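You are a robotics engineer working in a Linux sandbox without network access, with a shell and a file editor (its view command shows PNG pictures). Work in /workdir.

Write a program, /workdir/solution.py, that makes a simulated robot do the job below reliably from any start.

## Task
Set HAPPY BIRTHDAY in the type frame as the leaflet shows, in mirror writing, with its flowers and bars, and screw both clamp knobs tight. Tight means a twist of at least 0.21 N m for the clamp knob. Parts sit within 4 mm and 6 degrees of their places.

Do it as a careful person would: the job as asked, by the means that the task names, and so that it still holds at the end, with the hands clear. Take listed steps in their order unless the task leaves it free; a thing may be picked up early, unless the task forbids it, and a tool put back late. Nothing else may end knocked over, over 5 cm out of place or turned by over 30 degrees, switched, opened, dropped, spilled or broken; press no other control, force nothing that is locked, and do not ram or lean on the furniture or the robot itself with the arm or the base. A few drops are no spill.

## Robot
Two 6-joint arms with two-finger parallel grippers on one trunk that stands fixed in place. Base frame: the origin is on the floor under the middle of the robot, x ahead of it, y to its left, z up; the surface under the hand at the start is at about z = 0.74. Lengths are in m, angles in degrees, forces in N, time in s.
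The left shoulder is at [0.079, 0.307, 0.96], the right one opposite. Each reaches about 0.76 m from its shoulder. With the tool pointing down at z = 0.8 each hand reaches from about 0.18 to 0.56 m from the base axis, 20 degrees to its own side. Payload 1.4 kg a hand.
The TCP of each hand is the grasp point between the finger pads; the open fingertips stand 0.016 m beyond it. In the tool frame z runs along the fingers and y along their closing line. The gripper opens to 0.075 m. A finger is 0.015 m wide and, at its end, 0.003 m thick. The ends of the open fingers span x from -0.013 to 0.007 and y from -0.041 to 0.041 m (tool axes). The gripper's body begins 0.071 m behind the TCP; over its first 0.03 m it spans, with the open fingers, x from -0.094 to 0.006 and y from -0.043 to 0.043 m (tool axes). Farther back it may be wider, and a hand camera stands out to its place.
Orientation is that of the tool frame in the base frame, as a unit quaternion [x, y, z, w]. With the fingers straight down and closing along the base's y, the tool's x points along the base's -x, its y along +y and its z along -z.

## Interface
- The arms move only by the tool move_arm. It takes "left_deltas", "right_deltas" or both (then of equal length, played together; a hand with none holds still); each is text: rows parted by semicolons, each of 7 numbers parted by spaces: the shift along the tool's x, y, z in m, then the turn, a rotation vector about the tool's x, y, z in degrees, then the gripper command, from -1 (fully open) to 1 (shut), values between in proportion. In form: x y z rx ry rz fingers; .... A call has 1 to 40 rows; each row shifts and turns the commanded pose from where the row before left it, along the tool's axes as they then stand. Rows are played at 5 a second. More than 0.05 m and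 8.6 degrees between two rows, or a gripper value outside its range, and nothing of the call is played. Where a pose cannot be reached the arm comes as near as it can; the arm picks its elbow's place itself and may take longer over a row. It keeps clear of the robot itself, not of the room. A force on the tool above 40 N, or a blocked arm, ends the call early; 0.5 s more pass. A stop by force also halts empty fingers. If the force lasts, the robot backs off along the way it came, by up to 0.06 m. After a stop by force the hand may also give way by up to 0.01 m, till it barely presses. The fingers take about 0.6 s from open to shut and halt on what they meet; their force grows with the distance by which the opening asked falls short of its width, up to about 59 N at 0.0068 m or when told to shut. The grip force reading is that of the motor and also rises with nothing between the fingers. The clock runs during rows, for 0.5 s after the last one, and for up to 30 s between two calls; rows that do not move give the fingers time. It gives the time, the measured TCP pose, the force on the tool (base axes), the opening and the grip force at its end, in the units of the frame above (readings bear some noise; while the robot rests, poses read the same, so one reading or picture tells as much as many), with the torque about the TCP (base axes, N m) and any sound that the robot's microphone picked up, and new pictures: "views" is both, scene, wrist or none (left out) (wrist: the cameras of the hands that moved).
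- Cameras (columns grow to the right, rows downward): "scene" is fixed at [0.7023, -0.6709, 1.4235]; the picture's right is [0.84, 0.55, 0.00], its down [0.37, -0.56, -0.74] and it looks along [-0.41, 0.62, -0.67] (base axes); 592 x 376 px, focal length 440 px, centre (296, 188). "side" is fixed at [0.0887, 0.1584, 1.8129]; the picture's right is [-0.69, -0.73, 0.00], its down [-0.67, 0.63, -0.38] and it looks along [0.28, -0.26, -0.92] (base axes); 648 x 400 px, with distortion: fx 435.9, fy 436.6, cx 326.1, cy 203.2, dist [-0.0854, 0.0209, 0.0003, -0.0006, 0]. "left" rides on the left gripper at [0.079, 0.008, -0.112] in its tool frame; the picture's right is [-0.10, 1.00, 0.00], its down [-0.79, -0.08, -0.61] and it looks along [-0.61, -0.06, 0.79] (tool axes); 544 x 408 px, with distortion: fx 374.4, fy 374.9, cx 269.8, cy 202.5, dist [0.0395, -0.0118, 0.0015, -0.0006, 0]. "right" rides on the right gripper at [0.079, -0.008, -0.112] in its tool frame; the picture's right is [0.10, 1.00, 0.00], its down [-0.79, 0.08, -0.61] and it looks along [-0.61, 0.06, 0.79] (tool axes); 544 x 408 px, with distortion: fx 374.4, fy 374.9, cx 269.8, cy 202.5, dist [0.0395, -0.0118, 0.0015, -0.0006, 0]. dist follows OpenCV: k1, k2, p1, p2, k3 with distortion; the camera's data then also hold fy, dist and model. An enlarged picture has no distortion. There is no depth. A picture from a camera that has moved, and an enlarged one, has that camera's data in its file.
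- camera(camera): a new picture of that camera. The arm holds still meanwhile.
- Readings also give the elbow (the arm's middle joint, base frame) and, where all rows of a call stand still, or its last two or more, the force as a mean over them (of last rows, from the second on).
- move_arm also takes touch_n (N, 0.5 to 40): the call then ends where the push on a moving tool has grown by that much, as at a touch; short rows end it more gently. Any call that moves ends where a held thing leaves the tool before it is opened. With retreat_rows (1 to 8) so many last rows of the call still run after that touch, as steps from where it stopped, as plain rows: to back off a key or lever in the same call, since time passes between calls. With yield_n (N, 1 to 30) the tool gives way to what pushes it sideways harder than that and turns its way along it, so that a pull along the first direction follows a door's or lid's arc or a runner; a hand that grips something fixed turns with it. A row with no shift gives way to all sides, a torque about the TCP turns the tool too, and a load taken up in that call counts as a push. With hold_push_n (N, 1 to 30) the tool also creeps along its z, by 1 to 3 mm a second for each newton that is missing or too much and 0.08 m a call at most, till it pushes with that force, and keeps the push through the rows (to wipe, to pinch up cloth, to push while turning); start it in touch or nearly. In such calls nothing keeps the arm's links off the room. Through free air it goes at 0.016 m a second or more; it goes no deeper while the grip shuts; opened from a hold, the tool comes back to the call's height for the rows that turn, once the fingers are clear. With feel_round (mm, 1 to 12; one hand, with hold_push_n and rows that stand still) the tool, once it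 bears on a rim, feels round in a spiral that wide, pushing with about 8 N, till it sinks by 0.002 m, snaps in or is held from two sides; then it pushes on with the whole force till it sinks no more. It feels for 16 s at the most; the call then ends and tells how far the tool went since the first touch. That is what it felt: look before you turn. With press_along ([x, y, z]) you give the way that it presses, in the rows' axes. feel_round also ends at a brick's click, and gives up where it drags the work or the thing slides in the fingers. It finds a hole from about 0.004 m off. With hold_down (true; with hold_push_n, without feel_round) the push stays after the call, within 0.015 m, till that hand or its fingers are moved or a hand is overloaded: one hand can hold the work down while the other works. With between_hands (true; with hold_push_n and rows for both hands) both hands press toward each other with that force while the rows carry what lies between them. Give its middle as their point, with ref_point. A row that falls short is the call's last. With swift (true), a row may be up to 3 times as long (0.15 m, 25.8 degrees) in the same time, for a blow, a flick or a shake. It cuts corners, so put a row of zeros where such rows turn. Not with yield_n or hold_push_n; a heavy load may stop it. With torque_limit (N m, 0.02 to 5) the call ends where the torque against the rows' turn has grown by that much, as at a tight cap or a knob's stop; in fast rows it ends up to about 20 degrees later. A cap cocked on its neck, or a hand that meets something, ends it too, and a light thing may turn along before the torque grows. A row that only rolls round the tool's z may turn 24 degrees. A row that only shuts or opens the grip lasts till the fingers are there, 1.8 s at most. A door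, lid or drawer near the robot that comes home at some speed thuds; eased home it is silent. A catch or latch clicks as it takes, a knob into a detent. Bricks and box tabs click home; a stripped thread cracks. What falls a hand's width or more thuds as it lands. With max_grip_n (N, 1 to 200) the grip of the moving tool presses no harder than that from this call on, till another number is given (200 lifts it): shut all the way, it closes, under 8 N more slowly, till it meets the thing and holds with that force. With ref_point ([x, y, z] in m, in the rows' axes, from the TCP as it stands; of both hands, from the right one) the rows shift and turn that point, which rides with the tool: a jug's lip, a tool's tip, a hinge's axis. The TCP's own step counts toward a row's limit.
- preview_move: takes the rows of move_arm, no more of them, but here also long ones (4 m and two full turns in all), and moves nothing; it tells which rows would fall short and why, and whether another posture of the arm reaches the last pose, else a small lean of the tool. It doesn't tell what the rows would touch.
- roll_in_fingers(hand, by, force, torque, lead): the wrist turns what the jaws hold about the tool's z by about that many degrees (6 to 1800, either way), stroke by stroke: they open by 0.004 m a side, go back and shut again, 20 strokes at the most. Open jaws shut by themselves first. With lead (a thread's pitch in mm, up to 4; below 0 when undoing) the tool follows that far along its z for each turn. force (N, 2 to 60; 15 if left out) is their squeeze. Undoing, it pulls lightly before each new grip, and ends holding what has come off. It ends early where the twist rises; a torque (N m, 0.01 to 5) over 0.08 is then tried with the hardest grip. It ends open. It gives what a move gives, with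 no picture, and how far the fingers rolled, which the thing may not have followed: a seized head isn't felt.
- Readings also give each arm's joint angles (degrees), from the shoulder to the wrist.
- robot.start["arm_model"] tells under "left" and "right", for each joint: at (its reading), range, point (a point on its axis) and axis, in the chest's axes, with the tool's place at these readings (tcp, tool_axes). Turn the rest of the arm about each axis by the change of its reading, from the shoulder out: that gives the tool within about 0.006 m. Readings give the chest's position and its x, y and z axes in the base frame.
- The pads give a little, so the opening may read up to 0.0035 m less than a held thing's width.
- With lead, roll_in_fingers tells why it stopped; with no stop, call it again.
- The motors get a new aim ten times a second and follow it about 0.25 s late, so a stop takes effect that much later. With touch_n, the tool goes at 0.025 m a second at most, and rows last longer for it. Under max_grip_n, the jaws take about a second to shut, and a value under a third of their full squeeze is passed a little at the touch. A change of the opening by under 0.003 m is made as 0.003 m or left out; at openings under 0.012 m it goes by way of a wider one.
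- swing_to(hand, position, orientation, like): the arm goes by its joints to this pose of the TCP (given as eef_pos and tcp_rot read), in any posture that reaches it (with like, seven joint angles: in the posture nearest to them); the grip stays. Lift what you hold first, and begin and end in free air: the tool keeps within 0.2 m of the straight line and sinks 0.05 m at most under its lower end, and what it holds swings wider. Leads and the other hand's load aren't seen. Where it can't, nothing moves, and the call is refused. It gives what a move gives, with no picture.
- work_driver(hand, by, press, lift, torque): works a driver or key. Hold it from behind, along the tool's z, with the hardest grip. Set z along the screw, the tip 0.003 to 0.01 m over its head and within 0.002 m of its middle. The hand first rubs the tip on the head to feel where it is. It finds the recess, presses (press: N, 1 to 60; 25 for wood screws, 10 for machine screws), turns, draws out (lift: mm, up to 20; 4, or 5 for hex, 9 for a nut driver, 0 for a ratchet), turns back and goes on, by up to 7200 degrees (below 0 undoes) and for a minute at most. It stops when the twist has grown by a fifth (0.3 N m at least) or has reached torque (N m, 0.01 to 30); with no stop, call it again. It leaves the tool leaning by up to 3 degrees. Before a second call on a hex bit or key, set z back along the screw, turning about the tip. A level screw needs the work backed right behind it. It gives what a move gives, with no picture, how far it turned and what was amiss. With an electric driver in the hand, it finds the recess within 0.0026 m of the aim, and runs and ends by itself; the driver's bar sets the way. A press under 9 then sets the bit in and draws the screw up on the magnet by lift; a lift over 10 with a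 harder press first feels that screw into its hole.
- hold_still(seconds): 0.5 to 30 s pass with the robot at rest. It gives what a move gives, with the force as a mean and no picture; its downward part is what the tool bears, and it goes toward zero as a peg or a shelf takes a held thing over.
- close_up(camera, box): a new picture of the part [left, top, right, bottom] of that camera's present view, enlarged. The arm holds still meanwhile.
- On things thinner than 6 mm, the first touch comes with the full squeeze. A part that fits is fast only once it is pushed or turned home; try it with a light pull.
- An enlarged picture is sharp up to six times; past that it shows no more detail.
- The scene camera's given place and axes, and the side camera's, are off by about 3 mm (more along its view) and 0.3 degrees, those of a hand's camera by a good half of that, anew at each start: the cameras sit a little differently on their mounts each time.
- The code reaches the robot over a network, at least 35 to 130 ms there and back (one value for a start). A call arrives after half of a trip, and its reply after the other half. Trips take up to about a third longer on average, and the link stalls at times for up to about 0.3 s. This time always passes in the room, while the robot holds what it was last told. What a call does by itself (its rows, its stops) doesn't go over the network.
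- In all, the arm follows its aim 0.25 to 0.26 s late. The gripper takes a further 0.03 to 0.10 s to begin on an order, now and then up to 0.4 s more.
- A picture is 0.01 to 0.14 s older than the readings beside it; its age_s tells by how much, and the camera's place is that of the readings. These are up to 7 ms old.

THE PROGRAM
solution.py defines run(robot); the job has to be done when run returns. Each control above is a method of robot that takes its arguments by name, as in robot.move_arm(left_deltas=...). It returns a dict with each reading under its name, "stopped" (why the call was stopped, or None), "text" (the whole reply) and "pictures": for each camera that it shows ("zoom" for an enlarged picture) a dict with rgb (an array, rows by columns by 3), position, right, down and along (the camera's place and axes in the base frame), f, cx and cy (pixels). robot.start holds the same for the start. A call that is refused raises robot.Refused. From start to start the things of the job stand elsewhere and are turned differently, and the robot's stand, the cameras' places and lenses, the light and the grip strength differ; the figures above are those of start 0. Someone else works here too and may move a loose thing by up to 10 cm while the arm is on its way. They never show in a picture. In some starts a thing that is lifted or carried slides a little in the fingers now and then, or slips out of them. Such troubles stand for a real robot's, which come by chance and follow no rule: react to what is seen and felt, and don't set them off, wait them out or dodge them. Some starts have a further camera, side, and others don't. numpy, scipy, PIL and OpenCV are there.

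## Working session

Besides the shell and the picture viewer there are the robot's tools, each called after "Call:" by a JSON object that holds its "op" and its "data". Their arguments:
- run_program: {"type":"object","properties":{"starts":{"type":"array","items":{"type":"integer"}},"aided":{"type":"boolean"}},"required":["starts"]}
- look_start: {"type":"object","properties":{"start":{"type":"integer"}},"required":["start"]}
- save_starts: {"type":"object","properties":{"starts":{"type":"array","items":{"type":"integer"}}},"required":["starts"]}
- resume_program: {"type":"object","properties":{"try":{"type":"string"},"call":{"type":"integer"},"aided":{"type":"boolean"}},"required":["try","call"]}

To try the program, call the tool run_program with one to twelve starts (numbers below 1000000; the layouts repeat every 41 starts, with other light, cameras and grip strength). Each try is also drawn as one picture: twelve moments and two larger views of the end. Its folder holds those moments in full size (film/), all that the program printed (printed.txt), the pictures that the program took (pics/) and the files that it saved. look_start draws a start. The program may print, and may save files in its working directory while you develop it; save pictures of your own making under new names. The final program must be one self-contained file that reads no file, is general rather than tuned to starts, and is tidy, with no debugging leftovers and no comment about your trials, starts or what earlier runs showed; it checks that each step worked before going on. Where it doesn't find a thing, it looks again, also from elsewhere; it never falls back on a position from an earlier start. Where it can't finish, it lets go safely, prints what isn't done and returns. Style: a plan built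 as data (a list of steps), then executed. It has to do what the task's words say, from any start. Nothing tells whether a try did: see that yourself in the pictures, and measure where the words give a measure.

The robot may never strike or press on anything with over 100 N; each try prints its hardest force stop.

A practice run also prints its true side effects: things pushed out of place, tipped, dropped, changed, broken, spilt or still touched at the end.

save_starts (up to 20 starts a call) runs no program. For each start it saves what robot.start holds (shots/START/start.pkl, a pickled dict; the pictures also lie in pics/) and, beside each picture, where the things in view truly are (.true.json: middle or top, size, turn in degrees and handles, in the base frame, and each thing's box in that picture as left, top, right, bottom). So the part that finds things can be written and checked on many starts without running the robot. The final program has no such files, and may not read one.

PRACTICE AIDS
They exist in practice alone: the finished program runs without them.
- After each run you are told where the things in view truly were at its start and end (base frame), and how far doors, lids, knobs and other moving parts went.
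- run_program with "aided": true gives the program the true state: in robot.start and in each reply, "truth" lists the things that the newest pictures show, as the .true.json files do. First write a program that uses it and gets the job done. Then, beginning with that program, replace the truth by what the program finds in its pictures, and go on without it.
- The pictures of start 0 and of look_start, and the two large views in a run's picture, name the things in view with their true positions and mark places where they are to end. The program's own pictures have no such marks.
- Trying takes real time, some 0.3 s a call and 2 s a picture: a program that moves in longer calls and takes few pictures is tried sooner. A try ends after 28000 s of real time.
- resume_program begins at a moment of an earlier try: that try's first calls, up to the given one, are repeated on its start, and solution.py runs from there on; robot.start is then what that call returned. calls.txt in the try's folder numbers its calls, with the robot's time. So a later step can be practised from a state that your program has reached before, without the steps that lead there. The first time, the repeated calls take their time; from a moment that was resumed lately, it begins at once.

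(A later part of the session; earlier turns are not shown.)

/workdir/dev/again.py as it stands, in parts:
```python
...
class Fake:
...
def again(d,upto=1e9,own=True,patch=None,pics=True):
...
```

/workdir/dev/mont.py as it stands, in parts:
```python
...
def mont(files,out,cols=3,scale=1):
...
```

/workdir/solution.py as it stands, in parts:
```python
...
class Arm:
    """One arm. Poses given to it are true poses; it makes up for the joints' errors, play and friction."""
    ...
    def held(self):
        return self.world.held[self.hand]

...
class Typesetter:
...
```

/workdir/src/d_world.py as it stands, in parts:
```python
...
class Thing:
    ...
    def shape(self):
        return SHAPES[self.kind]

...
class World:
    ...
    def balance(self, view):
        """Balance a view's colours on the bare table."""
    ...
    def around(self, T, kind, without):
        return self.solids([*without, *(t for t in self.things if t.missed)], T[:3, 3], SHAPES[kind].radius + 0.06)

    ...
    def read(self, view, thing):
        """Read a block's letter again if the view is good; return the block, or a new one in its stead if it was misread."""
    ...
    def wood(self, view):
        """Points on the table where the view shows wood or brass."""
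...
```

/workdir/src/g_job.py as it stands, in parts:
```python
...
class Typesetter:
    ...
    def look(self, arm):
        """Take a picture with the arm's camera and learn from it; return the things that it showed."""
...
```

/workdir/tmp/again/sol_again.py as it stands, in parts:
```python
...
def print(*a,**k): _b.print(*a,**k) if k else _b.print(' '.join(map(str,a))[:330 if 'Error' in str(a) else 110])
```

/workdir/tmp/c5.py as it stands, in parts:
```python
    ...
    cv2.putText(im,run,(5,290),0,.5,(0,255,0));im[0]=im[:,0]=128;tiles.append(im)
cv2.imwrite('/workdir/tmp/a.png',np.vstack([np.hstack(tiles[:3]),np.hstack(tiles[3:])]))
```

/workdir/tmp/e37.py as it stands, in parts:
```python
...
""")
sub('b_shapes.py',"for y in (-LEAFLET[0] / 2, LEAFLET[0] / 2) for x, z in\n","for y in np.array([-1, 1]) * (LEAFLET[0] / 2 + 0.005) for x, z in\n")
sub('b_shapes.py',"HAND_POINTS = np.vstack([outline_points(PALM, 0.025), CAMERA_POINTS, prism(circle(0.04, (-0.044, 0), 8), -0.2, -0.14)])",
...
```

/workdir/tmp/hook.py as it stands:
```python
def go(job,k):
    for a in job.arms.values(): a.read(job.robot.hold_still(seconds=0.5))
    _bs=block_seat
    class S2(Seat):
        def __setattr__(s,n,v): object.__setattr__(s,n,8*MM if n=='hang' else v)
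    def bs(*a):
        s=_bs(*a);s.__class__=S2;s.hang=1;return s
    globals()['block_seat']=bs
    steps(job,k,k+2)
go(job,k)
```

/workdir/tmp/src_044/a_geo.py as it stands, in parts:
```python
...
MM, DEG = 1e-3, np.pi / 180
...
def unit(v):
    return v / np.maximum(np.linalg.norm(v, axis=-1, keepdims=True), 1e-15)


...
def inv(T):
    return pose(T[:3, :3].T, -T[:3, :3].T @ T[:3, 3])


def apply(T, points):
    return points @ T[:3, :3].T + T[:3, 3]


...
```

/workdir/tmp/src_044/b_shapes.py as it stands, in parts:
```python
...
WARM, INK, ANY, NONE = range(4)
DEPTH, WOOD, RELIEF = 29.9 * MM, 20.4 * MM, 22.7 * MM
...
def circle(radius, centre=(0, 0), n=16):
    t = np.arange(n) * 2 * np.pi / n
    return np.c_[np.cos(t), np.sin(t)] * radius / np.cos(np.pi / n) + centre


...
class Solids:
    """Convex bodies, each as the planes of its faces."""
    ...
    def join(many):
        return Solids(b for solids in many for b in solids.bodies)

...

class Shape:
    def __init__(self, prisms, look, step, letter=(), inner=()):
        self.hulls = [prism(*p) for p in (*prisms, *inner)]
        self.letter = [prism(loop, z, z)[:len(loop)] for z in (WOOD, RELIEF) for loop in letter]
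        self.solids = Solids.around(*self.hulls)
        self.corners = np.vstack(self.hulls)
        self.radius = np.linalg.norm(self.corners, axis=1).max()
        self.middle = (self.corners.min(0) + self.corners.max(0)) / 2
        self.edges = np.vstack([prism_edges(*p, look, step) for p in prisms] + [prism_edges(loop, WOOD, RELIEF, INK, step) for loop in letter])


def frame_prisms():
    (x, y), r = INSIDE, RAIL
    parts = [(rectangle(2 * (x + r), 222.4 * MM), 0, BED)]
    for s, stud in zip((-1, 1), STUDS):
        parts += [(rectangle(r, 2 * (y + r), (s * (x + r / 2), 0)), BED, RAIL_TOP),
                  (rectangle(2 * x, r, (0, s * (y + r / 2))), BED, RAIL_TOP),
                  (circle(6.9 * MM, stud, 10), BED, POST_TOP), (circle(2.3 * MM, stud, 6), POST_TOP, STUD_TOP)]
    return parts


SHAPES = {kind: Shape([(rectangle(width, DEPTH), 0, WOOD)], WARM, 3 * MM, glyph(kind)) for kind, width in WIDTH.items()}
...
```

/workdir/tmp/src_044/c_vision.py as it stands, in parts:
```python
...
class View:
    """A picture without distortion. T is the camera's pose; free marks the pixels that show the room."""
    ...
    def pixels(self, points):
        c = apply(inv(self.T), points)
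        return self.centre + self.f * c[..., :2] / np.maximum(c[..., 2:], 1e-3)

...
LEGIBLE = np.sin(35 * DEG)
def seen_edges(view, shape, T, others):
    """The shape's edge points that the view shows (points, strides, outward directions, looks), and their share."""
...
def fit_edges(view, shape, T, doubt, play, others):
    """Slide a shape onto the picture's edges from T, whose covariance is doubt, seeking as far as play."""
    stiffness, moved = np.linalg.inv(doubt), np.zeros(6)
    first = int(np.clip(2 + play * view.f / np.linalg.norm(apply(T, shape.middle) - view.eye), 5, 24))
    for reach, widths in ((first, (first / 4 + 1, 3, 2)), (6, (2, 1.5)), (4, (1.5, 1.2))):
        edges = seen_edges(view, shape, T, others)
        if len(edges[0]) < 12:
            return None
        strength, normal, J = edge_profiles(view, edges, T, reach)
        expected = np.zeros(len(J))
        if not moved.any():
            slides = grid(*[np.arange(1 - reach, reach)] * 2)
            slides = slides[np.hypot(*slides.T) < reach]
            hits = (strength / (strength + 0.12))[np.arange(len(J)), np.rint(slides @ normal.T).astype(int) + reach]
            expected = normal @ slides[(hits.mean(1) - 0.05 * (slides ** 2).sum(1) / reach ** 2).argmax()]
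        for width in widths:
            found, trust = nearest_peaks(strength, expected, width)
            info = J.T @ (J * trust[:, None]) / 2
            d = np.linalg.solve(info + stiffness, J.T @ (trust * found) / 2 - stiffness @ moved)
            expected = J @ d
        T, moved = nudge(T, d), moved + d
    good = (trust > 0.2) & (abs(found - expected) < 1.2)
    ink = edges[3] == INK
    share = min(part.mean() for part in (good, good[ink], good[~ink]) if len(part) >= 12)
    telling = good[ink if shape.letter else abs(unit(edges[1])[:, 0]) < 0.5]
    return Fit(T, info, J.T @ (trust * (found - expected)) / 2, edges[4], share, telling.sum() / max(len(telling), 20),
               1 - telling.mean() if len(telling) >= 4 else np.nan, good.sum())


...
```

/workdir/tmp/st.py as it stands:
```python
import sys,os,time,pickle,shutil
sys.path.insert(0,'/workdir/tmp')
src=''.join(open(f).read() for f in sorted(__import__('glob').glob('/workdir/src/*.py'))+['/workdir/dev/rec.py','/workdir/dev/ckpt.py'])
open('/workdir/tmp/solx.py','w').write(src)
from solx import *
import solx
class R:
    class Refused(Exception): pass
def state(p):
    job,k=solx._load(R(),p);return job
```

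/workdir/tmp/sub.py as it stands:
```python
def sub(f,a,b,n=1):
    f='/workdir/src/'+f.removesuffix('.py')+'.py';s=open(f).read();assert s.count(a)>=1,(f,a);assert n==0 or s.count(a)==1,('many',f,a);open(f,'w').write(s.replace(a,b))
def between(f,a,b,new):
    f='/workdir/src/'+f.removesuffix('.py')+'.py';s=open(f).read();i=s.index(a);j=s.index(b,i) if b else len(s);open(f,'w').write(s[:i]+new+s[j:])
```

```bash
cd /workdir; cat > tmp/gs.py <<'E'
import glob,re,numpy as np,sys
np.set_printoptions(precision=1,suppress=True,linewidth=200)
n=0
for d in sorted(glob.glob('runs/04[014]_*')):
    mv=None;seq=[];hit=False
    def flush():
        global seq,hit
        if hit: print(d[5:8],d[14:],mv,' | '.join(seq))
        seq=[];hit=False
    for l in open(d+'/out.txt'):
        if ' move ' in l:
            flush();z=[float(x) for x in l.split('[')[3].split(']')[0].split()]
            mv='%s %s %s lean%d'%(l.split()[0],l.split()[3],l.split()[7][:3],round(np.degrees(np.arccos(-z[2]))));n+=1
        if 'righting' in l or 'bring in' in l: flush();mv=l.split()[0]+' rough'
        if ' grasp ' in l:
            m=re.findall(r'(None|\(array\(\[([^\]]*)\]\), ([\d.]+)\))',l)
            sh=[float(x[2]) if x[2] else 0 for x in m]
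            if sh[1]>max(.55,sh[0]+.12):
                v=np.array(m[1][1].split(','),float);hit=True;seq.append('%.2f>%.2f x%.1f z%.1f r%.0f'%(*sh,v[0],v[2],v[4]))
            else: seq.append('%.2f'%sh[0])
    flush()
print(n)
E
python3 tmp/gs.py | grep -v rough | cut -c1-150
```

```text
040 42 429 Y dir lean40 0.59>0.73 x0.6 z-3.4 r-4 | 0.66 | 0.63 | 0.66
040 44 66 * dir lean30 0.91 | 0.79 | 0.61>0.76 x2.6 z-2.4 r2 | 0.91
040 44 92 H dir lean30 0.74>0.87 x1.7 z-4.1 r-1 | 0.84 | 0.94 | 0.81
040 44 198 Y dir lean10 0.79 | 0.53>0.66 x0.4 z-0.4 r1 | 0.58>0.78 x0.1 z-0.6 r-2 | 0.67
040 44 222 * dir lean40 0.69 | 0.78>0.91 x-0.2 z-0.8 r-2 | 0.75 | 0.59
040 44 290 B dir lean40 0.65>0.87 x2.1 z-4.3 r-4 | 0.69 | 0.58>0.71 x0.9 z-2.5 r-2 | 0.68>0.81 x-0.6 z2.0 r2
040 44 403 D dir lean30 0.73 | 0.61 | 0.65 | 0.47>0.61 x-2.3 z-0.9 r0
040 44 427 A rel lean40 0.69>0.86 x2.2 z0.6 r9 | 0.71 | 0.67
040 44 644 knob dir lean10 0.59 | 0.47 | 0.50 | 0.47>0.67 x1.2 z-1.4 r1
040 45 274 A dir lean40 0.61>0.77 x0.4 z-2.8 r-4 | 0.71 | 0.74 | 0.68
040 45 320 P dir lean40 0.65 | 0.65>0.87 x1.5 z0.3 r5 | 0.87 | 0.87
040 45 346 Y dir lean40 0.66>0.84 x-0.0 z-1.7 r-2 | 0.71 | 0.71 | 0.48
040 45 370 * dir lean40 0.75 | 0.66 | 0.75 | 0.69>0.90 x1.6 z0.9 r8
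040 45 505 R rel lean40 0.68>0.87 x0.8 z-2.9 r-4 | 0.70 | 0.70
040 45 565 H dir lean40 0.77>0.97 x1.6 z-4.8 r-5 | 1.00 | 1.00 | 0.72
040 45 714 knob dir lean10 0.66 | 0.55>0.72 x0.4 z1.8 r-1 | 0.62 | 0.59
040 48 212 * dir lean40 0.78 | 0.69 | 0.69 | 0.66>0.79 x1.7 z0.5 r7
040 48 345 R dir lean10 0.57 | 0.59>0.82 x0.5 z-1.7 r-2 | 0.65 | 0.66
040 48 483 Y dir lean10 0.72 | 0.15>0.77 x-1.6 z-1.6 r2 | 0.73 | 0.59>0.75 x0.4 z-1.3 r-2
040 49 296 R dir lean40 0.74>0.87 x1.2 z1.6 r4 | 0.58>0.76 x0.9 z0.6 r6 | 0.80 | 0.56
040 49 343 H dir lean10 0.84 | 0.58>0.75 x-0.6 z0.5 r-1 | 0.67 | 0.75
040 49 365 D dir lean30 0.73 | 0.61 | 0.58 | 0.48>0.68 x-2.2 z-0.3 r-4
040 49 458 knob dir lean0 0.61>0.79 x-0.3 z0.2 r2 | 0.69 | 0.67 | 0.73
040 51 220 H dir lean40 0.68>0.87 x1.1 z-4.7 r-5 | 0.74 | 0.74 | 0.61
040 51 309 P dir lean40 0.63 | 0.63>0.90 x2.1 z-6.1 r-5 | 0.69 | 0.62>0.87 x-0.8 z5.3 r10
040 51 359 * dir lean40 0.69>0.84 x0.6 z-2.1 r-2 | 0.81 | 0.75 | 0.78
040 51 430 B dir lean40 0.71 | 0.68>0.93 x1.1 z-4.8 r-4 | 0.83 | 0.76
040 51 455 I dir lean20 0.76 | 0.65 | 0.74 | 0.44>0.61 x-1.9 z1.2 r-2
040 51 479 R dir lean30 0.81 | 0.61>0.74 x2.3 z-3.2 r-1 | 0.58 | 0.61
040 51 525 H dir lean30 0.72>0.87 x1.5 z-4.4 r-2 | 1.00 | 0.71>0.84 x-0.5 z3.3 r4 | 0.87
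040 51 549 D dir lean40 0.70>0.90 x1.3 z-4.0 r-4 | 0.72 | 0.57 | 0.43
040 51 609 Y rel lean40 0.77>0.90 x0.7 z-2.2 r-1 | 0.83 | 0.83
040 51 646 clamp rel lean40 0.71 | 0.67>0.82 x-4.1 z5.0 r-1 | 0.82
040 53 156 P dir lean40 0.68>0.87 x0.7 z1.1 r6 | 0.90 | 0.90 | 0.90
040 53 179 P dir lean40 0.67>0.86 x2.1 z-5.4 r-4 | 0.69 | 0.76 | 0.62
040 53 202 Y dir lean10 0.75 | 0.66>0.83 x0.7 z-1.8 r-1 | 0.70 | 0.74
040 53 339 R dir lean10 0.64 | 0.58>0.82 x0.8 z-2.1 r-1 | 0.71 | 0.64
040 53 410 D rel lean40 0.62 | 0.65>0.91 x0.2 z-2.6 r-3 | 0.91
040 53 817 knob dir lean10 0.63 | 0.47>0.74 x0.1 z-2.4 r1 | 0.61 | 0.71
040 58 114 H dir lean30 0.72>0.90 x-0.2 z-3.7 r-4 | 0.74 | 0.81 | 0.71
040 58 185 P rel lean10 0.66 | 0.59 | 0.56>0.82 x-0.0 z-1.4 r-2
040 58 248 * dir lean40 0.91 | 0.66>0.81 x1.9 z-1.7 r-0 | 0.75 | 0.75
040 58 361 R dir lean40 0.61 | 0.64>0.82 x1.3 z-4.5 r-4 | 0.84 | 0.55
040 58 412 H dir lean40 0.74>0.91 x1.5 z0.6 r3 | 0.74>0.94 x0.5 z-2.5 r-3 | 0.77 | 0.58
040 58 437 D rel lean40 0.77>1.00 x0.7 z-1.4 r-3 | 1.00 | 0.77
040 58 509 Y dir lean40 0.72>0.86 x0.7 z-2.4 r-3 | 0.66 | 0.83 | 0.59
041 41 292 I dir lean30 0.68>0.93 x2.2 z-5.1 r-2 | 0.93 | 0.93 | 0.82
041 41 317 R dir lean0 0.69 | 0.47>0.64 x0.6 z-2.1 r1 | 0.66 | 0.69
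041 41 379 H dir lean30 0.72 | 0.48 | 0.55>0.73 x2.4 z-4.5 r-3 | 0.55>0.69 x-3.4 z4.1 r-2
041 43 113 A dir lean40 0.72>0.85 x0.4 z0.8 r6 | 0.85 | 0.88 | 0.88
041 43 161 P rel lean40 0.69 | 0.64>0.84 x1.5 z-4.8 r-5 | 0.69
041 43 181 P dir lean30 0.69>0.81 x1.4 z-4.4 r-4 | 0.75 | 0.84 | 0.78
041 43 322 I dir lean30 0.73>0.97 x1.2 z-3.2 r-2 | 0.87 | 0.97 | 0.77
041 43 360 R dir lean10 0.55 | 0.56>0.78 x1.0 z-2.5 r-2 | 0.70 | 0.63
041 43 438 D dir lean30 0.81 | 0.58 | 0.65 | 0.45>0.61 x0.9 z-2.7 r-2
041 43 538 knob dir lean10 0.67 | 0.69 | 0.76>0.89 x0.0 z-0.1 r2 | 0.79
041 46 251 B rel lean30 0.74>0.87 x1.5 z-3.8 r-2 | 0.84 | 0.81
041 46 310 R dir lean10 0.67 | 0.61>0.76 x0.8 z-2.2 r-0 | 0.61 | 0.64
041 46 331 T dir lean30 0.75 | 0.81 | 0.75 | 0.62>0.79 x1.4 z4.0 r10
041 46 580 knob dir lean30 0.46>0.60 x0.7 z-0.3 r1 | 0.51 | 0.65 | 0.68
041 47 78 * dir lean40 0.72 | 0.56 | 0.56 | 0.66>0.81 x0.1 z-1.6 r-2
041 47 356 R dir lean10 0.53>0.75 x0.6 z-1.8 r-2 | 0.82 | 0.67 | 0.61
041 50 217 bar dir lean20 0.83 | 0.74>0.88 x0.5 z2.1 r-1 | 0.89 | 0.80
041 50 297 R dir lean10 0.55 | 0.69>0.81 x0.8 z-1.7 r-0 | 0.61 | 0.67
041 50 630 knob dir lean30 0.56 | 0.56 | 0.50 | 0.35>0.62 x-0.4 z-0.9 r1
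041 51 404 H dir lean40 0.70>0.93 x0.9 z-5.0 r-5 | 0.79 | 0.79 | 0.59
041 51 454 P dir lean40 0.70 | 0.63>0.76 x1.5 z-2.9 r-0 | 0.60>0.73 x0.8 z-2.8 r-3 | 0.60
041 51 495 P dir lean40 0.61>0.83 x1.5 z-5.6 r-5 | 0.80 | 0.76 | 0.62
041 52 158 P dir lean10 0.77 | 0.52 | 0.45>0.60 x-2.1 z2.3 r-0 | 0.74
041 52 183 Y dir lean10 0.58>0.71 x-0.0 z0.3 r1 | 0.76 | 0.65 | 0.67
041 52 305 I dir lean30 0.64>0.89 x0.7 z-3.8 r-0 | 0.93 | 0.93 | 0.68
041 52 349 R dir lean10 0.61 | 0.58>0.79 x0.4 z-1.5 r-2 | 0.61 | 0.55
041 52 541 knob dir lean0 0.60>0.77 x-0.2 z0.4 r2 | 0.67 | 0.70 | 0.77
041 54 155 P dir lean40 0.69>0.84 x1.3 z-5.4 r-5 | 0.74 | 0.68 | 0.68
041 54 297 B dir lean20 0.56 | 0.56 | 0.53 | 0.50>0.65 x0.5 z-1.7 r-2
041 54 341 R dir lean10 0.63 | 0.61>0.75 x1.1 z-2.5 r-2 | 0.67 | 0.67
041 54 409 D rel lean40 0.68 | 0.65>0.90 x2.0 z-4.3 r-4 | 0.57>0.76 x2.0 z-5.5 r-4
041 54 430 D dir lean20 0.25>0.57 x-1.8 z-2.6 r-0 | 0.48 | 0.50 | 0.53
044 20 697 knob dir lean0 0.71 | 0.64 | 0.64 | 0.61>0.76 x-0.8 z0.6 r1
044 21 188 P dir lean40 0.58>0.77 x-0.0 z-4.9 r-6 | 0.72 | 0.67 | 0.60
044 21 358 I dir lean30 0.74>0.88 x0.6 z1.9 r13 | 0.75 | 0.81 | 0.66
044 21 489 A rel lean40 0.68 | 0.68>0.93 x1.0 z-3.1 r-3 | 0.87
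044 21 689 knob dir lean30 0.53>0.74 x0.9 z-2.0 r1 | 0.77 | 0.71 | 0.65
044 22 171 H dir lean40 0.48>0.77 x-0.1 z-2.8 r-5 | 0.65 | 0.61 | 0.53
044 22 204 A dir lean40 0.68>0.90 x0.1 z-2.5 r-3 | 0.93 | 0.90 | 0.69>0.83 x2.0 z-6.0 r-5
044 22 227 P dir lean40 0.68>0.87 x1.8 z-5.1 r-4 | 0.87 | 0.71 | 0.61
044 22 280 Y dir lean30 0.94 | 0.71>0.84 x1.5 z-3.5 r-2 | 0.74 | 0.81
044 22 432 B dir lean30 0.74>0.94 x1.0 z-3.8 r-3 | 0.61 | 0.74 | 0.87
044 22 454 I dir lean30 0.52>0.94 x1.4 z-3.2 r-2 | 0.68 | 0.71 | 0.61
044 22 478 R dir lean30 0.72>0.87 x1.6 z-4.9 r-3 | 0.84 | 0.84 | 0.55>0.84 x-0.5 z3.7 r6
044 22 527 H dir lean20 0.50 | 0.53>0.70 x1.4 z-0.3 r1 | 0.69 | 0.56
044 22 596 A dir lean10 0.64 | 0.56>0.77 x0.3 z-1.0 r-1 | 0.72 | 0.74
044 23 303 bar dir lean40 0.79 | 0.70 | 0.72 | 0.40>0.65 x0.6 z2.8 r0
044 23 461 I dir lean30 0.70>0.87 x2.6 z-4.1 r-1 | 0.77 | 0.97 | 0.67>0.84 x-2.4 z6.8 r8
044 23 566 D rel lean10 0.47>0.68 x-0.2 z-1.0 r-0 | 0.52 | 0.48>0.64 x0.4 z-0.9 r-1
044 23 783 knob dir lean30 0.56 | 0.47 | 0.38 | 0.41>0.59 x-0.5 z0.6 r1
044 24 169 P dir lean40 0.62 | 0.59>0.85 x2.1 z-4.4 r-5 | 0.78 | 0.78 | 0.96 | 0.67
044 24 253 P rel lean40 0.37>0.81 x1.4 z0.8 r-3 | 0.86 | 0.90
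044 24 381 B rel lean40 0.71 | 0.71>0.84 x1.5 z-4.1 r-4 | 0.84
044 24 453 R rel lean40 0.67 | 0.67>0.95 x0.2 z-3.2 r-2 | 0.95
044 24 474 R dir lean30 0.64 | 0.58>0.87 x1.9 z-7.6 r-8 | 0.90 | 0.58
044 24 497 T dir lean10 0.79 | 0.62 | 0.62>0.85 x0.7 z-1.2 r-1 | 0.85
044 24 519 H rel lean40 0.71>0.95 x2.0 z1.9 r11 | 0.84 | 0.89
044 24 560 D dir lean40 0.64>0.88 x0.7 z-3.5 r-4 | 0.69 | 0.60 | 0.43
044 24 583 A rel lean40 0.73>0.88 x2.1 z1.8 r5 | 0.88 | 0.78>0.96 x0.1 z-3.9 r-6
044 24 668 knob dir lean40 0.53 | 0.65 | 0.56 | 0.53>0.71 x-0.1 z1.2 r1
044 24 792 knob dir lean40 0.43>0.57 x1.0 z-1.8 r1 | 0.66 | 0.63 | 0.60>0.75 x-0.5 z0.7 r0 | 0.58 | 0.50 | 0.67
044 25 95 H dir lean30 0.68>0.87 x2.3 z-5.4 r-3 | 0.64 | 0.62 | 0.52>0.65 x-3.5 z4.3 r-2
044 25 321 R dir lean30 0.77 | 0.58 | 0.68 | 0.58>0.71 x-1.9 z0.0 r-3
044 25 409 A dir lean40 0.61>0.90 x1.2 z0.5 r6 | 0.87 | 0.81 | 0.58
044 25 432 Y dir lean40 0.84 | 0.68>0.84 x2.6 z-2.3 r0 | 0.68 | 0.75>0.91 x0.2 z2.7 r6
044 26 170 * dir lean40 0.70 | 0.78 | 0.69>0.81 x1.2 z-2.9 r-1 | 0.75
044 26 192 H dir lean30 0.33>0.74 x2.8 z-5.2 r-2 | 0.90 | 0.90 | 0.77
044 26 277 P dir lean30 0.72 | 0.56>0.84 x3.0 z-5.0 r-2 | 0.68 | 0.59>0.76 x-0.9 z4.5 r6
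044 26 324 * dir lean40 0.66>0.81 x1.0 z-2.5 r-1 | 0.73 | 0.69 | 0.69
044 26 509 H rel lean40 0.65>0.82 x0.2 z2.5 r7 | 0.88 | 0.82
044 26 572 D dir lean30 0.74 | 0.68 | 0.73>0.91 x1.3 z-1.1 r2 | 0.78
044 26 613 Y dir lean40 0.64>0.84 x-0.1 z2.5 r8 | 0.62 | 0.71 | 0.75
044 27 151 P dir lean30 0.65 | 0.71>0.84 x2.9 z-6.3 r-2 | 0.61 | 0.58
044 27 528 clamp dir lean40 0.91 | 0.13>0.94 x2.6 z2.3 r1 | 0.91 | 0.86
044 27 787 knob dir lean10 0.67 | 0.60>0.73 x-0.0 z-0.8 r1 | 0.79 | 0.76
044 28 313 I dir lean10 0.88 | 0.74 | 0.77 | 0.58>0.74 x-1.2 z0.5 r-2
044 28 405 D rel lean40 0.68 | 0.64>0.80 x1.0 z-1.5 r3 | 0.75
044 28 425 D dir lean30 0.68 | 0.58 | 0.61 | 0.47>0.61 x0.1 z-2.5 r-2
044 28 537 Y dir lean40 0.84 | 0.77 | 0.70>0.87 x1.7 z2.1 r5 | 0.84
044 29 156 H dir lean20 0.56 | 0.50 | 0.47 | 0.50>0.68 x0.2 z-0.4 r1
044 29 178 A dir lean0 0.62 | 0.42>0.66 x-0.9 z-0.2 r-2 | 0.71 | 0.76
044 29 228 P dir lean40 0.68>0.90 x2.4 z-5.9 r-5 | 0.70 | 0.63 | 0.57>0.94 x0.3 z4.1 r11
044 29 253 Y dir lean40 0.71>0.93 x0.4 z-3.3 r-1 | 0.69 | 0.79 | 0.55>0.86 x1.0 z1.1 r7
044 29 399 R dir lean10 0.60 | 0.53>0.69 x0.8 z-1.8 r-2 | 0.67 | 0.66
044 29 438 T dir lean10 0.82 | 0.52>0.75 x-0.9 z1.8 r2 | 0.61 | 0.55>0.74 x1.2 z-2.4 r-2
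044 29 459 H dir lean30 0.74>0.90 x1.8 z-4.6 r-2 | 0.65 | 0.74 | 0.48>0.62 x-3.0 z1.4 r2
044 29 528 Y dir lean40 0.59>0.83 x2.1 z0.9 r12 | 0.83 | 0.78 | 0.65
044 29 562 clamp dir lean40 0.86 | 0.90 | 0.90 | 0.75>0.89 x-0.5 z1.1 r-2
044 29 589 knob dir lean20 0.52 | 0.55 | 0.55>0.68 x0.0 z-0.6 r1 | 0.58
044 30 132 * dir lean20 0.23>0.56 x-0.9 z-3.7 r-1 | 0.58 | 0.59 | 0.61
044 30 523 I dir lean40 0.44>0.95 x-0.4 z1.6 r11 | 0.67>0.89 x-0.3 z0.3 r-0 | 0.81 | 0.70>0.94 x-0.4 z0.6 r-0
044 30 554 R dir lean40 0.71 | 0.71 | 0.65>0.86 x1.2 z-4.3 r-4 | 0.83 | 0.63 | 0.86
044 30 595 R dir lean10 0.67 | 0.61>0.77 x1.3 z-2.6 r-1 | 0.60 | 0.62
044 30 673 D dir lean40 0.70>0.93 x1.1 z-4.4 r-4 | 0.86 | 0.66 | 0.48
044 30 699 A rel lean40 0.59>0.73 x0.2 z-3.2 r-2 | 0.85 | 0.85
630
```

```bash
cd /workdir/tmp; cat > g1.py <<'E'
# collect every check_grasp input of the logged runs
from rp import *
import io,contextlib,copy
from multiprocessing import Pool
def one(run):
    d='/workdir/runs/'+run;out=[]
    fake=again.Fake(d,99999)
    return out
print(open('/workdir/dev/again.py').read())
E
python3 g1.py | head -50; sed -n '/^class View/,/^def fit_edges/p' ../src/c_vision.py; nproc
```

```text
"""replay a logged run with the present solution.py (or the run's own with -o); output goes to tmp/again"""
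import sys,os,pickle,shutil,cv2,glob
class End(BaseException): pass
class Fake:
    replaying=True
    class Refused(Exception): pass
    def __init__(s,d,upto=1e9):
        s.files=sorted(glob.glob(d+'/pics/*.png'),key=lambda f:int(os.path.basename(f).split('_')[0]))
        s.f=open(d+'/log.pkl','rb');s.start=s.fat(pickle.load(s.f));s.k=0;s.upto=upto
    def fat(s,r):
        for name,p in r.get('pictures',{}).items():
            f=next(f for f in s.files if f.endswith('_'+name+'.png'));s.files.remove(f)
            if p['rgb'] is None: p['rgb']=cv2.imread(f)[...,::-1].copy()
        return r
    def __getattr__(s,name):
        def call(**kw):
            if s.k>=s.upto: raise End('upto')
            try: n,k,r=pickle.load(s.f)
            except EOFError: raise End('end of log')
            s.k+=1
            if n!=name or set(k)!=set(kw): raise End('call %d differs: %s %s'%(s.k,n,name))
            if 'refused' in r: raise s.Refused(r['refused'])
            return s.fat(r)
        return call
def again(d,upto=1e9,own=True,patch=None,pics=True):
    d=os.path.abspath(d);src=d+'/solution.py' if own else '/workdir/solution.py'
    o='/workdir/tmp/again'+os.environ.get('J','');shutil.rmtree(o,ignore_errors=True);os.makedirs(o);shutil.copy(src,o+'/sol_again.py')
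    sys.path.insert(0,o);sys.modules.pop('sol_again',None);import importlib;importlib.invalidate_caches();import sol_again as S
    os.chdir(o);jobs=[]
    init=S.Typesetter.__init__
    def ini(self,robot): init(self,robot);jobs.append(self)
    S.Typesetter.__init__=ini
    if not pics: S.Typesetter.look=S._look
    if patch: patch(S)
    try: S.run(Fake(d,upto))
    except End as e: print('replay:',e)
    os.chdir('/workdir')
    return S,jobs[0]
if __name__=='__main__': again(sys.argv[1],own='-n' not in sys.argv)

class View:
    """A picture without distortion. T is the camera's pose; free marks the pixels that show the room."""

    def __init__(self, picture, hand):
        self.hand, self.rgb, self.f = hand, picture['rgb'], picture['f']
        self.centre = np.array([picture['cx'], picture['cy']]) - 0.5
        self.size = self.rgb.shape[1::-1]
        self.free = np.ones(self.rgb.shape[:2], np.uint8)
        if picture.get('dist') is not None:
            square = np.array([[self.f, 0, self.centre[0]], [0, self.f, self.centre[1]], [0, 0, 1]])
            lens = square.copy()
            lens[1, 1] = picture['fy']
            maps = cv2.initUndistortRectifyMap(lens, np.array(picture['dist'], float), None, square, self.size, cv2.CV_32FC1)
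            self.rgb = cv2.remap(self.rgb, *maps, cv2.INTER_CUBIC, borderMode=cv2.BORDER_REPLICATE)
            self.free = cv2.remap(self.free, *maps, cv2.INTER_NEAREST)
        self.T = self.colour = self.tone = self.things = None

    @property
    def eye(self):
        return self.T[:3, 3]

    def balance(self, grey):
        """Express the colours in terms of the table's."""
        self.colour = cv2.GaussianBlur(self.rgb.astype(np.float32), (0, 0), 0.7) / np.float32(grey)
        self.tone = cv2.transform(self.colour, np.float32([[1, 0, -1], [1 / 3, 1 / 3, 1 / 3]]))

    def pixels(self, points):
        c = apply(inv(self.T), points)
        return self.centre + self.f * c[..., :2] / np.maximum(c[..., 2:], 1e-3)

    def on_plane(self, pixels, z):
        rays = np.c_[(pixels - self.centre) / self.f, np.ones(len(pixels))] @ self.T[:3, :3].T
        return self.eye + rays * ((z - self.eye[2]) / np.minimum(rays[:, 2], -1e-3))[:, None]

    @staticmethod
    def sample(image, pixels):
        n = pixels.size // 2
        maps = np.resize(np.clip(pixels, -9, 3e4).astype(np.float32), (n // 256 + 1, 256, 2))
        return cv2.remap(image, maps, None, cv2.INTER_LINEAR).reshape(maps.size // 2, -1)[:n].reshape(pixels.shape[:-1] + image.shape[2:])

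    def shows(self, points):
        return self.sample(self.free, self.pixels(points)) > 0

    def detail(self, points):
        """Pixels to the millimetre on a level surface at these points, in the worse direction."""
        sight = self.eye - points
        return self.f * MM * sight[..., 2] / (sight ** 2).sum(-1)

    def cover(self, corners):
        cv2.fillConvexPoly(self.free, cv2.convexHull(np.clip(self.pixels(corners), -1e4, 1e4).astype(np.int32)), 0)

    def from_above(self, z, step, least_detail):
        """The plane at height z as a map (rows along x): its points, their colours, and where it is seen."""
        coarse = grid(*[np.arange(a, b, 0.01) for a, b in WORK_AREA.T], [z])
        coarse = coarse[self.shows(coarse) & (self.detail(coarse) > least_detail)]
        if len(coarse) < 4:
            return None
        xs, ys = [np.arange(a - 0.02, b + 0.02, step) for a, b in zip(coarse.min(0)[:2], coarse.max(0))]
        points = grid(xs, ys, [z]).reshape(len(xs), len(ys), 3)
        pixels = self.pixels(points)
        blur = 0.4 * step / MM * np.median(self.detail(coarse))
        return points, self.sample(cv2.GaussianBlur(self.colour, (0, 0), blur), pixels), self.sample(self.free, pixels) > 0


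@dataclass
class Fit:
    """A pose found from edges. For a small nudge d its cost is d.info.d - 2 pull.d.

    shown is the share of the edges, or of the letter's, that lay in view, and share that of these which were found;
    telling is the same for the edges that tell most: a block's letter, or those across a bar; amiss is the share of those not found.
    """
    T: np.ndarray
    info: np.ndarray
    pull: np.ndarray
    shown: float
    share: float
    telling: float
    amiss: float
    count: int


LEGIBLE = np.sin(35 * DEG)


def seen_edges(view, shape, T, others):
    """The shape's edge points that the view shows (points, strides, outward directions, looks), and their share."""
    E, eye = shape.edges, apply(inv(T), view.eye)
    sight = unit(eye - E[:, :3])
    a, b = (sight * E[:, 6:9]).sum(1), (sight * E[:, 9:12]).sum(1)
    near = np.minimum(a, b)
    look = np.where(near <= 0, E[:, 12], np.where(near > 0.15, E[:, 13], NONE))
    look[(look == INK) & (unit(eye - shape.middle)[2] < LEGIBLE)] = NONE
    keep = np.flatnonzero((np.maximum(a, b) > 0) & (look != NONE))
    keep = keep[~shape.solids.hide(E[keep, :3], eye, -0.2 * MM)]
    points = apply(T, E[keep, :3])
    shown = view.shows(points) & ~others.hide(points, view.eye, 1.5 * MM)
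    share, keep = max(shown.mean(), shown[look[keep] == INK].sum() / max((look[keep] == INK).sum(), 12)), keep[shown]
    return E[keep, :3], E[keep, 3:6], E[keep, 6:9] + E[keep, 9:12], look[keep], share


def edge_profiles(view, edges, T, reach):
    """Edge strength across each edge point, the edges' normals, and pixels moved for a nudge of T."""
    R = T[:3, :3]
    arms, strides, outward, look = edges[0] @ R.T, edges[1] @ R.T, edges[2] @ R.T, edges[3][:, None]
    points = arms + T[:3, 3]
    at = view.pixels(points)
    along = view.pixels(points + strides / 2) - view.pixels(points - strides / 2)
    normal = unit(along[:, ::-1] * [1, -1] + 1e-9)
    normal *= np.where(((view.pixels(points + 1e-4 * outward) - at) * normal).sum(1) < 0, -1, 1)[:, None]
    lanes = at[:, None] + np.array([-.3, -.1, .1, .3])[:, None] * along[:, None]
    spots = lanes[:, :, None] + np.arange(-reach - 1, reach + 2)[:, None] * normal[:, None, None]
    tone, free = view.sample(view.tone, spots).mean(1), view.sample(view.free, spots).min(1)
    warm, light = np.moveaxis(tone[:, 2:] - tone[:, :-2], -1, 0)
    strength = np.where(look == WARM, -3 * warm, np.where(look == INK, light, np.hypot(light, 2 * warm)))
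    strength = np.maximum(strength, 0) / np.maximum(tone[..., 1].mean(1, keepdims=True), 0.15) * free[:, 2:] * free[:, :-2]
    c = apply(inv(view.T), points)
    rate = (view.f / c[:, 2:] * np.c_[normal, -(normal * c[:, :2]).sum(1) / c[:, 2]]) @ view.T[:3, :3].T
    return strength, normal, np.c_[rate, np.cross(arms, rate)]


def nearest_peaks(strength, expected, width):
    reach = strength.shape[1] // 2
    a, b, c = strength[:, :-2], strength[:, 1:-1], strength[:, 2:]
    places = np.arange(1 - reach, reach) + 0.5 * (a - c) / np.minimum(a - 2 * b + c, -1e-6)
    trust = ((b >= c) & (b > a) & (a > 0) & (c > 0)) * b / (b + 0.12) * np.exp(-0.5 * ((places - expected[:, None]) / width) ** 2)
    best = np.arange(len(strength)), trust.argmax(1)
    return np.where(trust[best] > 0, places[best], 0), trust[best]


def fit_edges(view, shape, T, doubt, play, others):
2
```

```bash
cd /workdir/tmp; df -h . | tail -1; mkdir -p gr; cat > g1.py <<'E'
# collect every check_grasp input of a logged run
import sys,os,pickle,copy,numpy as np
os.environ['OMP_NUM_THREADS']='1';os.environ['OPENBLAS_NUM_THREADS']='1'
sys.path.insert(0,'/workdir/dev');import again
run=sys.argv[1];out=[]
def patch(S):
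    cg,take=S.Typesetter.check_grasp,S.Arm.take
    def take2(a,thing,grasp):
        take(a,thing,grasp);a.g0=grasp;a.n0=a.robot.n
    def cg2(s,arm,view):
        e=dict(run=run,n=s.robot.n,n0=arm.n0,hand=arm.hand,kind=arm.held.kind,rgb=view.rgb,free=np.packbits(view.free),f=view.f,centre=view.centre,grey=s.world.grey[arm.hand],
               T=view.T,tool=arm.tool,g0=arm.g0,width=arm.width)
        cg(s,arm,view);e['grasp']=arm.grasp;out.append(e)
    S.Typesetter.check_grasp=cg2;S.Arm.take=take2
again.again('/workdir/runs/'+run,patch=patch,pics=False)
pickle.dump(out,open('/workdir/tmp/gr/%s.pkl'%run,'wb'));print(run,len(out))
E
ls ../runs/044_start29/solution.py; (for s in 29 25 27 28 22 21; do J=a OMP_NUM_THREADS=1 OPENBLAS_NUM_THREADS=1 python3 g1.py 044_start$s; done > g1a.txt 2>&1 &) ; (for s in 24 30 26 23 20; do J=b OMP_NUM_THREADS=1 OPENBLAS_NUM_THREADS=1 python3 g1.py 044_start$s; done > g1b.txt 2>&1 &) ; sleep 400; cat g1a.txt g1b.txt
```

```text
/dev/vda        252G   15G   67G  19% /
../runs/044_start29/solution.py
replay: call 842 differs: camera swing_to
044_start29 92
replay: call 738 differs: camera swing_to
044_start25 80
replay: call 911 differs: camera swing_to
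044_start27 109
replay: call 873 differs: camera swing_to
044_start28 91
replay: call 929 differs: camera swing_to
044_start24 107
replay: call 1060 differs: camera swing_to
044_start30 110
replay: call 951 differs: camera swing_to
044_start26 104
replay: call 905 differs: camera swing_to
044_start23 89
```

```bash
cd /workdir/tmp; cat g1a.txt g1b.txt | grep -v replay; ls -la gr; pgrep -af g1.py
```

```text
044_start29 92
044_start25 80
044_start27 109
044_start28 91
044_start22 92
044_start21 92
044_start24 107
044_start30 110
044_start26 104
044_start23 89
044_start20 95
total 719448
drwxr-xr-x  2 agent agent     4096 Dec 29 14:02 .
drwxr-xr-x 11 agent agent     4096 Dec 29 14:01 ..
-rw-r--r--  1 agent agent 65959465 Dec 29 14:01 044_start20.pkl
-rw-r--r--  1 agent agent 63877697 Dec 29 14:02 044_start21.pkl
-rw-r--r--  1 agent agent 63877825 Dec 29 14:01 044_start22.pkl
-rw-r--r--  1 agent agent 61794591 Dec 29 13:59 044_start23.pkl
-rw-r--r--  1 agent agent 74292512 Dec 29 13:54 044_start24.pkl
-rw-r--r--  1 agent agent 55544800 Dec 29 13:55 044_start25.pkl
-rw-r--r--  1 agent agent 72209377 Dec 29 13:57 044_start26.pkl
-rw-r--r--  1 agent agent 75681425 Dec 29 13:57 044_start27.pkl
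-rw-r--r--  1 agent agent 63184664 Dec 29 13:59 044_start28.pkl
-rw-r--r--  1 agent agent 63877676 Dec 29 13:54 044_start29.pkl
-rw-r--r--  1 agent agent 76376111 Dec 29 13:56 044_start30.pkl
```

```bash
cd /workdir/tmp; cat > gl.py <<'E'
from st import *
import glob
def load(runs='*'):
    return [e for f in sorted(glob.glob('/workdir/tmp/gr/%s.pkl'%runs)) for e in pickle.load(open(f,'rb'))]
def mkview(e):
    v=View.__new__(View);v.hand,v.rgb,v.f,v.centre=e['hand'],e['rgb'],e['f'],e['centre'];v.size=v.rgb.shape[1::-1]
    v.free=np.unpackbits(e['free'])[:v.rgb.shape[0]*v.rgb.shape[1]].reshape(v.rgb.shape[:2]).copy();v.T=inv(e['tool'])@e['T'];v.balance(e['grey']);return v
def crop(e,poses,k=4,half=(55,50)):
    v=mkview(e);sh=SHAPES[e['kind']];c=v.pixels(apply(e['g0'],sh.middle)[None])[0].astype(int);a=np.maximum(c-half,0)
    im=cv2.resize(np.clip(v.rgb[a[1]:a[1]+2*half[1],a[0]:a[0]+2*half[0]]*1.4,0,255).astype(np.uint8),None,fx=k,fy=k,interpolation=cv2.INTER_CUBIC)
    for T,col in poses:
        E=seen_edges(v,sh,T,Solids([]))
        for p in v.pixels(apply(T,E[0])): cv2.circle(im,tuple(int(x) for x in ((p-a+.5)*k-.5)*16),20,col,-1,cv2.LINE_AA,4)
    cv2.putText(im,'%s %d %s'%(e['run'][-2:],e['n'],e['kind']),(4,16),0,.55,(255,255,0),1)
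    return im
def show(ims,cols):
    sys.path.insert(0,'/workdir/dev');from mont import mont;mont(ims,'/workdir/tmp/a.png',cols)
E
cat > g2.py <<'E'
from gl import *
D=load();ims=[]
for run,n0 in (('22',227),('29',528),('30',523)):
    es=[e for e in D if e['run'][-2:]==run and 0<e['n0']-n0<16]
    for e in es[:4]: ims.append(crop(e,[(e['g0'],(0,255,0)),(e['grasp'],(255,0,255))]))
show(ims,4)
E
python3 g2.py
```

```text
(no output)
```

View /workdir/tmp/a.png

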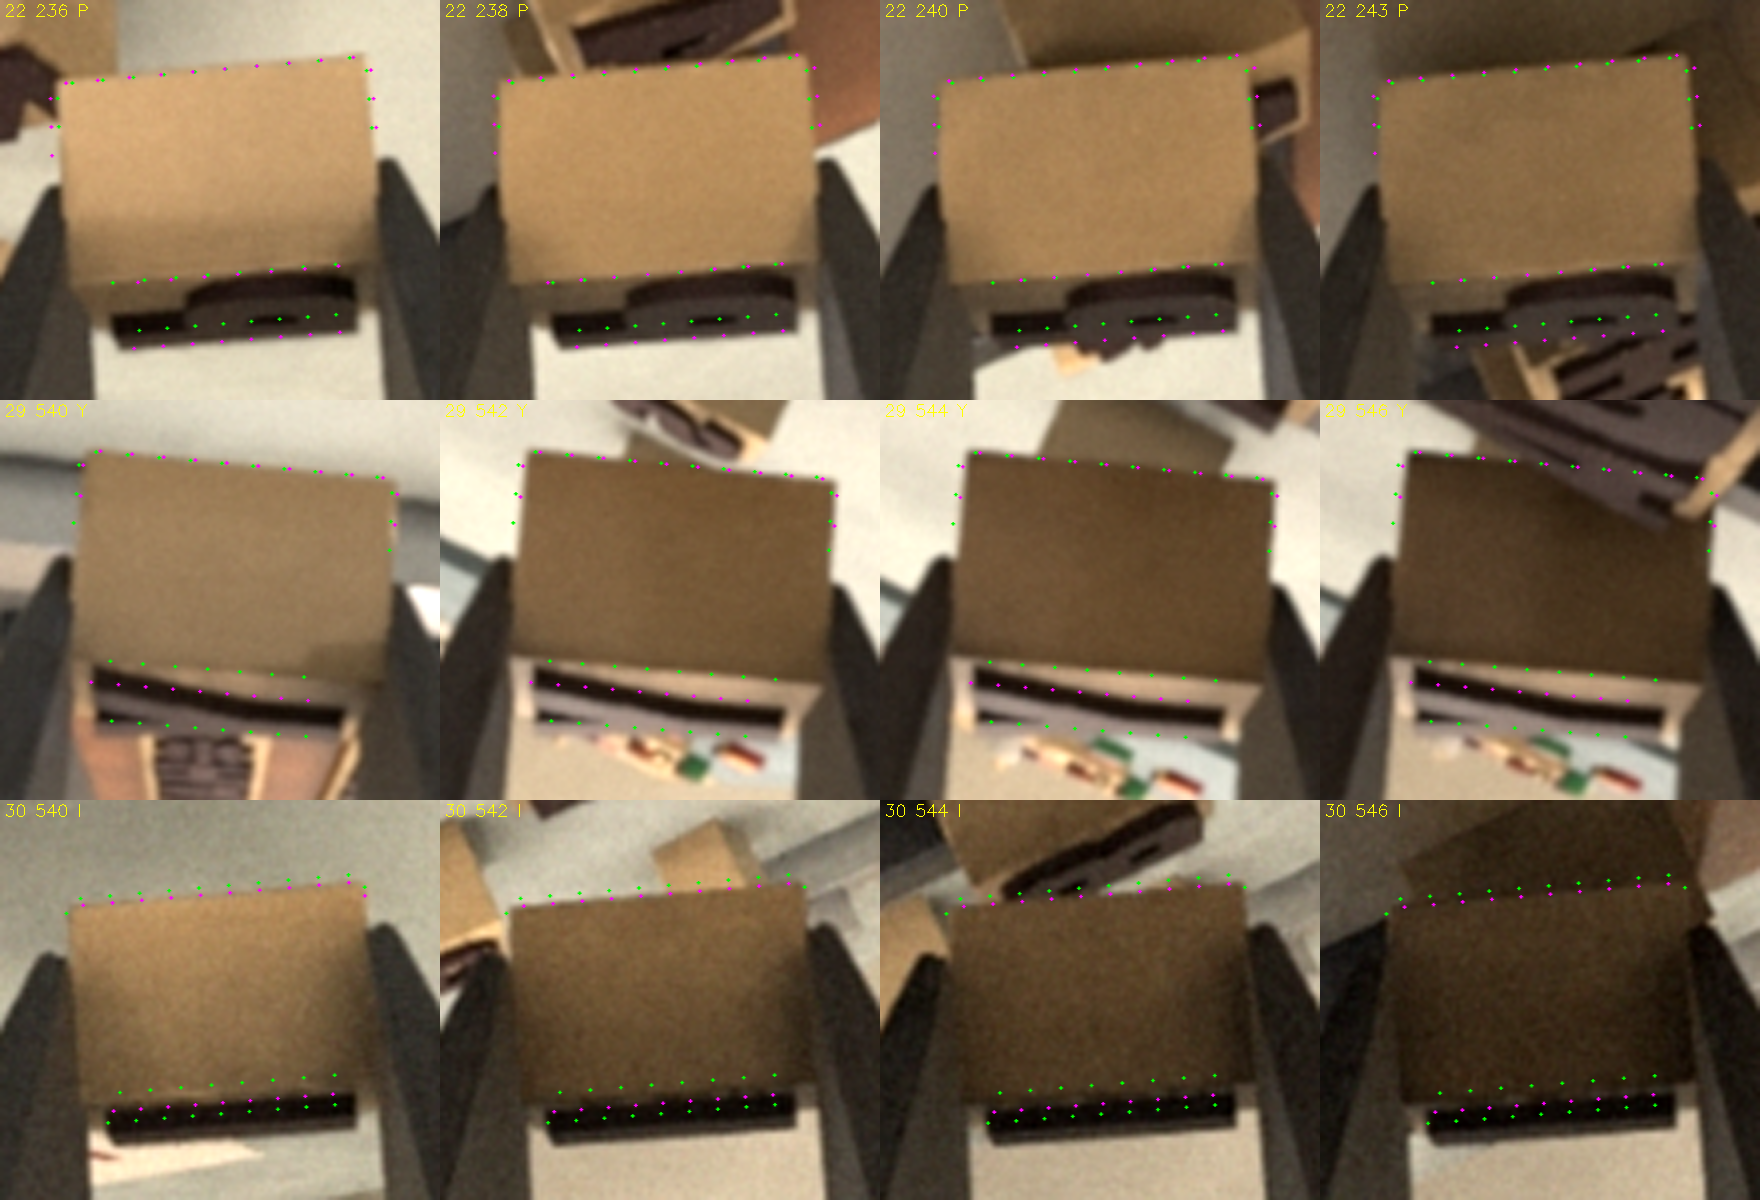

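```bash
cd /workdir/tmp; grep -n "seen_edges\|\.letter\|LEGIBLE" ../src/*.py | cut -c1-170; cat > e58.py <<'E'
from sub import *
sub('b_shapes','''        self.solids = Solids.around(*self.hulls)
''','''        self.solids = Solids.around(*self.hulls)
        self.ink = cv2.fillPoly(np.zeros((256, 256), np.uint8), [np.int32(loop / INK_PIXEL + 128.5) for loop in letter], 1) if letter else None
''')
sub('b_shapes','''class Shape:
''','''INK_PIXEL = 0.15 * MM


class Shape:
''')
sub('b_shapes','''

def frame_prisms():''','''
    def inked(self, points):
        """Which of these points lie over or under the letter."""
        columns, rows = np.moveaxis(np.clip(points[..., :2] / INK_PIXEL + 128.5, 0, 255).astype(int), -1, 0)
        return self.ink[rows, columns] > 0


def frame_prisms():''')
sub('c_vision','''    look[(look == INK) & (unit(eye - shape.middle)[2] < LEGIBLE)] = NONE
''','''    if shape.letter:
        look[(look == INK) & (unit(eye - shape.middle)[2] < LEGIBLE) & (not held)] = NONE
        look[lost_in_ink(shape, E, sight)] = NONE
''')
sub('c_vision','''def seen_edges(view, shape, T, others):
''','''def lost_in_ink(shape, E, sight):
    """Which edge points of a block are hidden by its raised letter, or lie on that and are not seen against bare wood."""
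    heights = np.linspace(WOOD, RELIEF, 6)[:-1, None, None]
    points = E[:, :3] + 0.4 * MM * E[:, 9:12] * (E[:, 12:13] == INK)
    rays = points + sight * (heights - points[:, 2:]) / np.maximum(sight[:, 2:], 0.02)
    on_wood = (abs(rays[0, :, :2]) < shape.corners.max(0)[:2]).all(1)
    return shape.inked(rays).any(0) | (~on_wood & (E[:, 12] == INK))


def seen_edges(view, shape, T, others, held=False):
''')
sub('c_vision','''def fit_edges(view, shape, T, doubt, play, others):
''','''def fit_edges(view, shape, T, doubt, play, others, held=False):
''')
sub('c_vision','''        edges = seen_edges(view, shape, T, others)
        if len(edges[0]) < 12:''','''        edges = seen_edges(view, shape, T, others, held)
        if len(edges[0]) < 12:''')
E
python3 e58.py; sed -i 's/E=seen_edges(v,sh,T,Solids(\[\]))/E=seen_edges(v,sh,T,Solids([]),True)/' gl.py
cat > g2.py <<'E'
from gl import *
D=load();ims=[]
for run,n0 in (('22',227),('29',528),('30',523),('26',192),('30',132),('24',253),('22',171),('24',474),('29',178),('29',156),('28',425),('26',613)):
    es=[e for e in D if e['run'][-2:]==run and 0<e['n0']-n0<16]
    for e in es[:1]: ims.append(crop(e,[(e['g0'],(0,255,0))]))
show(ims,4)
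E
python3 g2.py
```

```text
../src/b_shapes.py:114:        self.letter = [prism(loop, z, z)[:len(loop)] for z in (WOOD, RELIEF) for loop in letter]
../src/b_shapes.py:145:    return pose(R, -(R @ shape.middle) * [1, 1, 0] - (np.vstack([shape.corners, *shape.letter]) @ R[2]).min() * Z)
../src/c_vision.py:88:LEGIBLE = np.sin(35 * DEG)
../src/c_vision.py:91:def seen_edges(view, shape, T, others):
../src/c_vision.py:98:    look[(look == INK) & (unit(eye - shape.middle)[2] < LEGIBLE)] = NONE
../src/c_vision.py:141:        edges = seen_edges(view, shape, T, others)
../src/c_vision.py:160:    telling = good[ink if shape.letter else abs(unit(edges[1])[:, 0]) < 0.5]
../src/c_vision.py:343:    groups = shape.hulls + shape.letter
../src/c_vision.py:348:    n, half = len(shape.hulls), len(shape.letter) // 2
../src/d_world.py:219:        if thing.kind not in WIDTH or unit(view.eye - thing.middle)[2] > LEGIBLE:
../src/d_world.py:309:            if only_known or (kind in WIDTH and unit(view.eye - spot)[2] < LEGIBLE + 0.05):
../src/d_world.py:323:        if (view.detail(thing.middle) < 0.75 or unit(view.eye - thing.middle)[2] < LEGIBLE or not view.shows(np.linspace(top, top[::-1], 5)).all()
```

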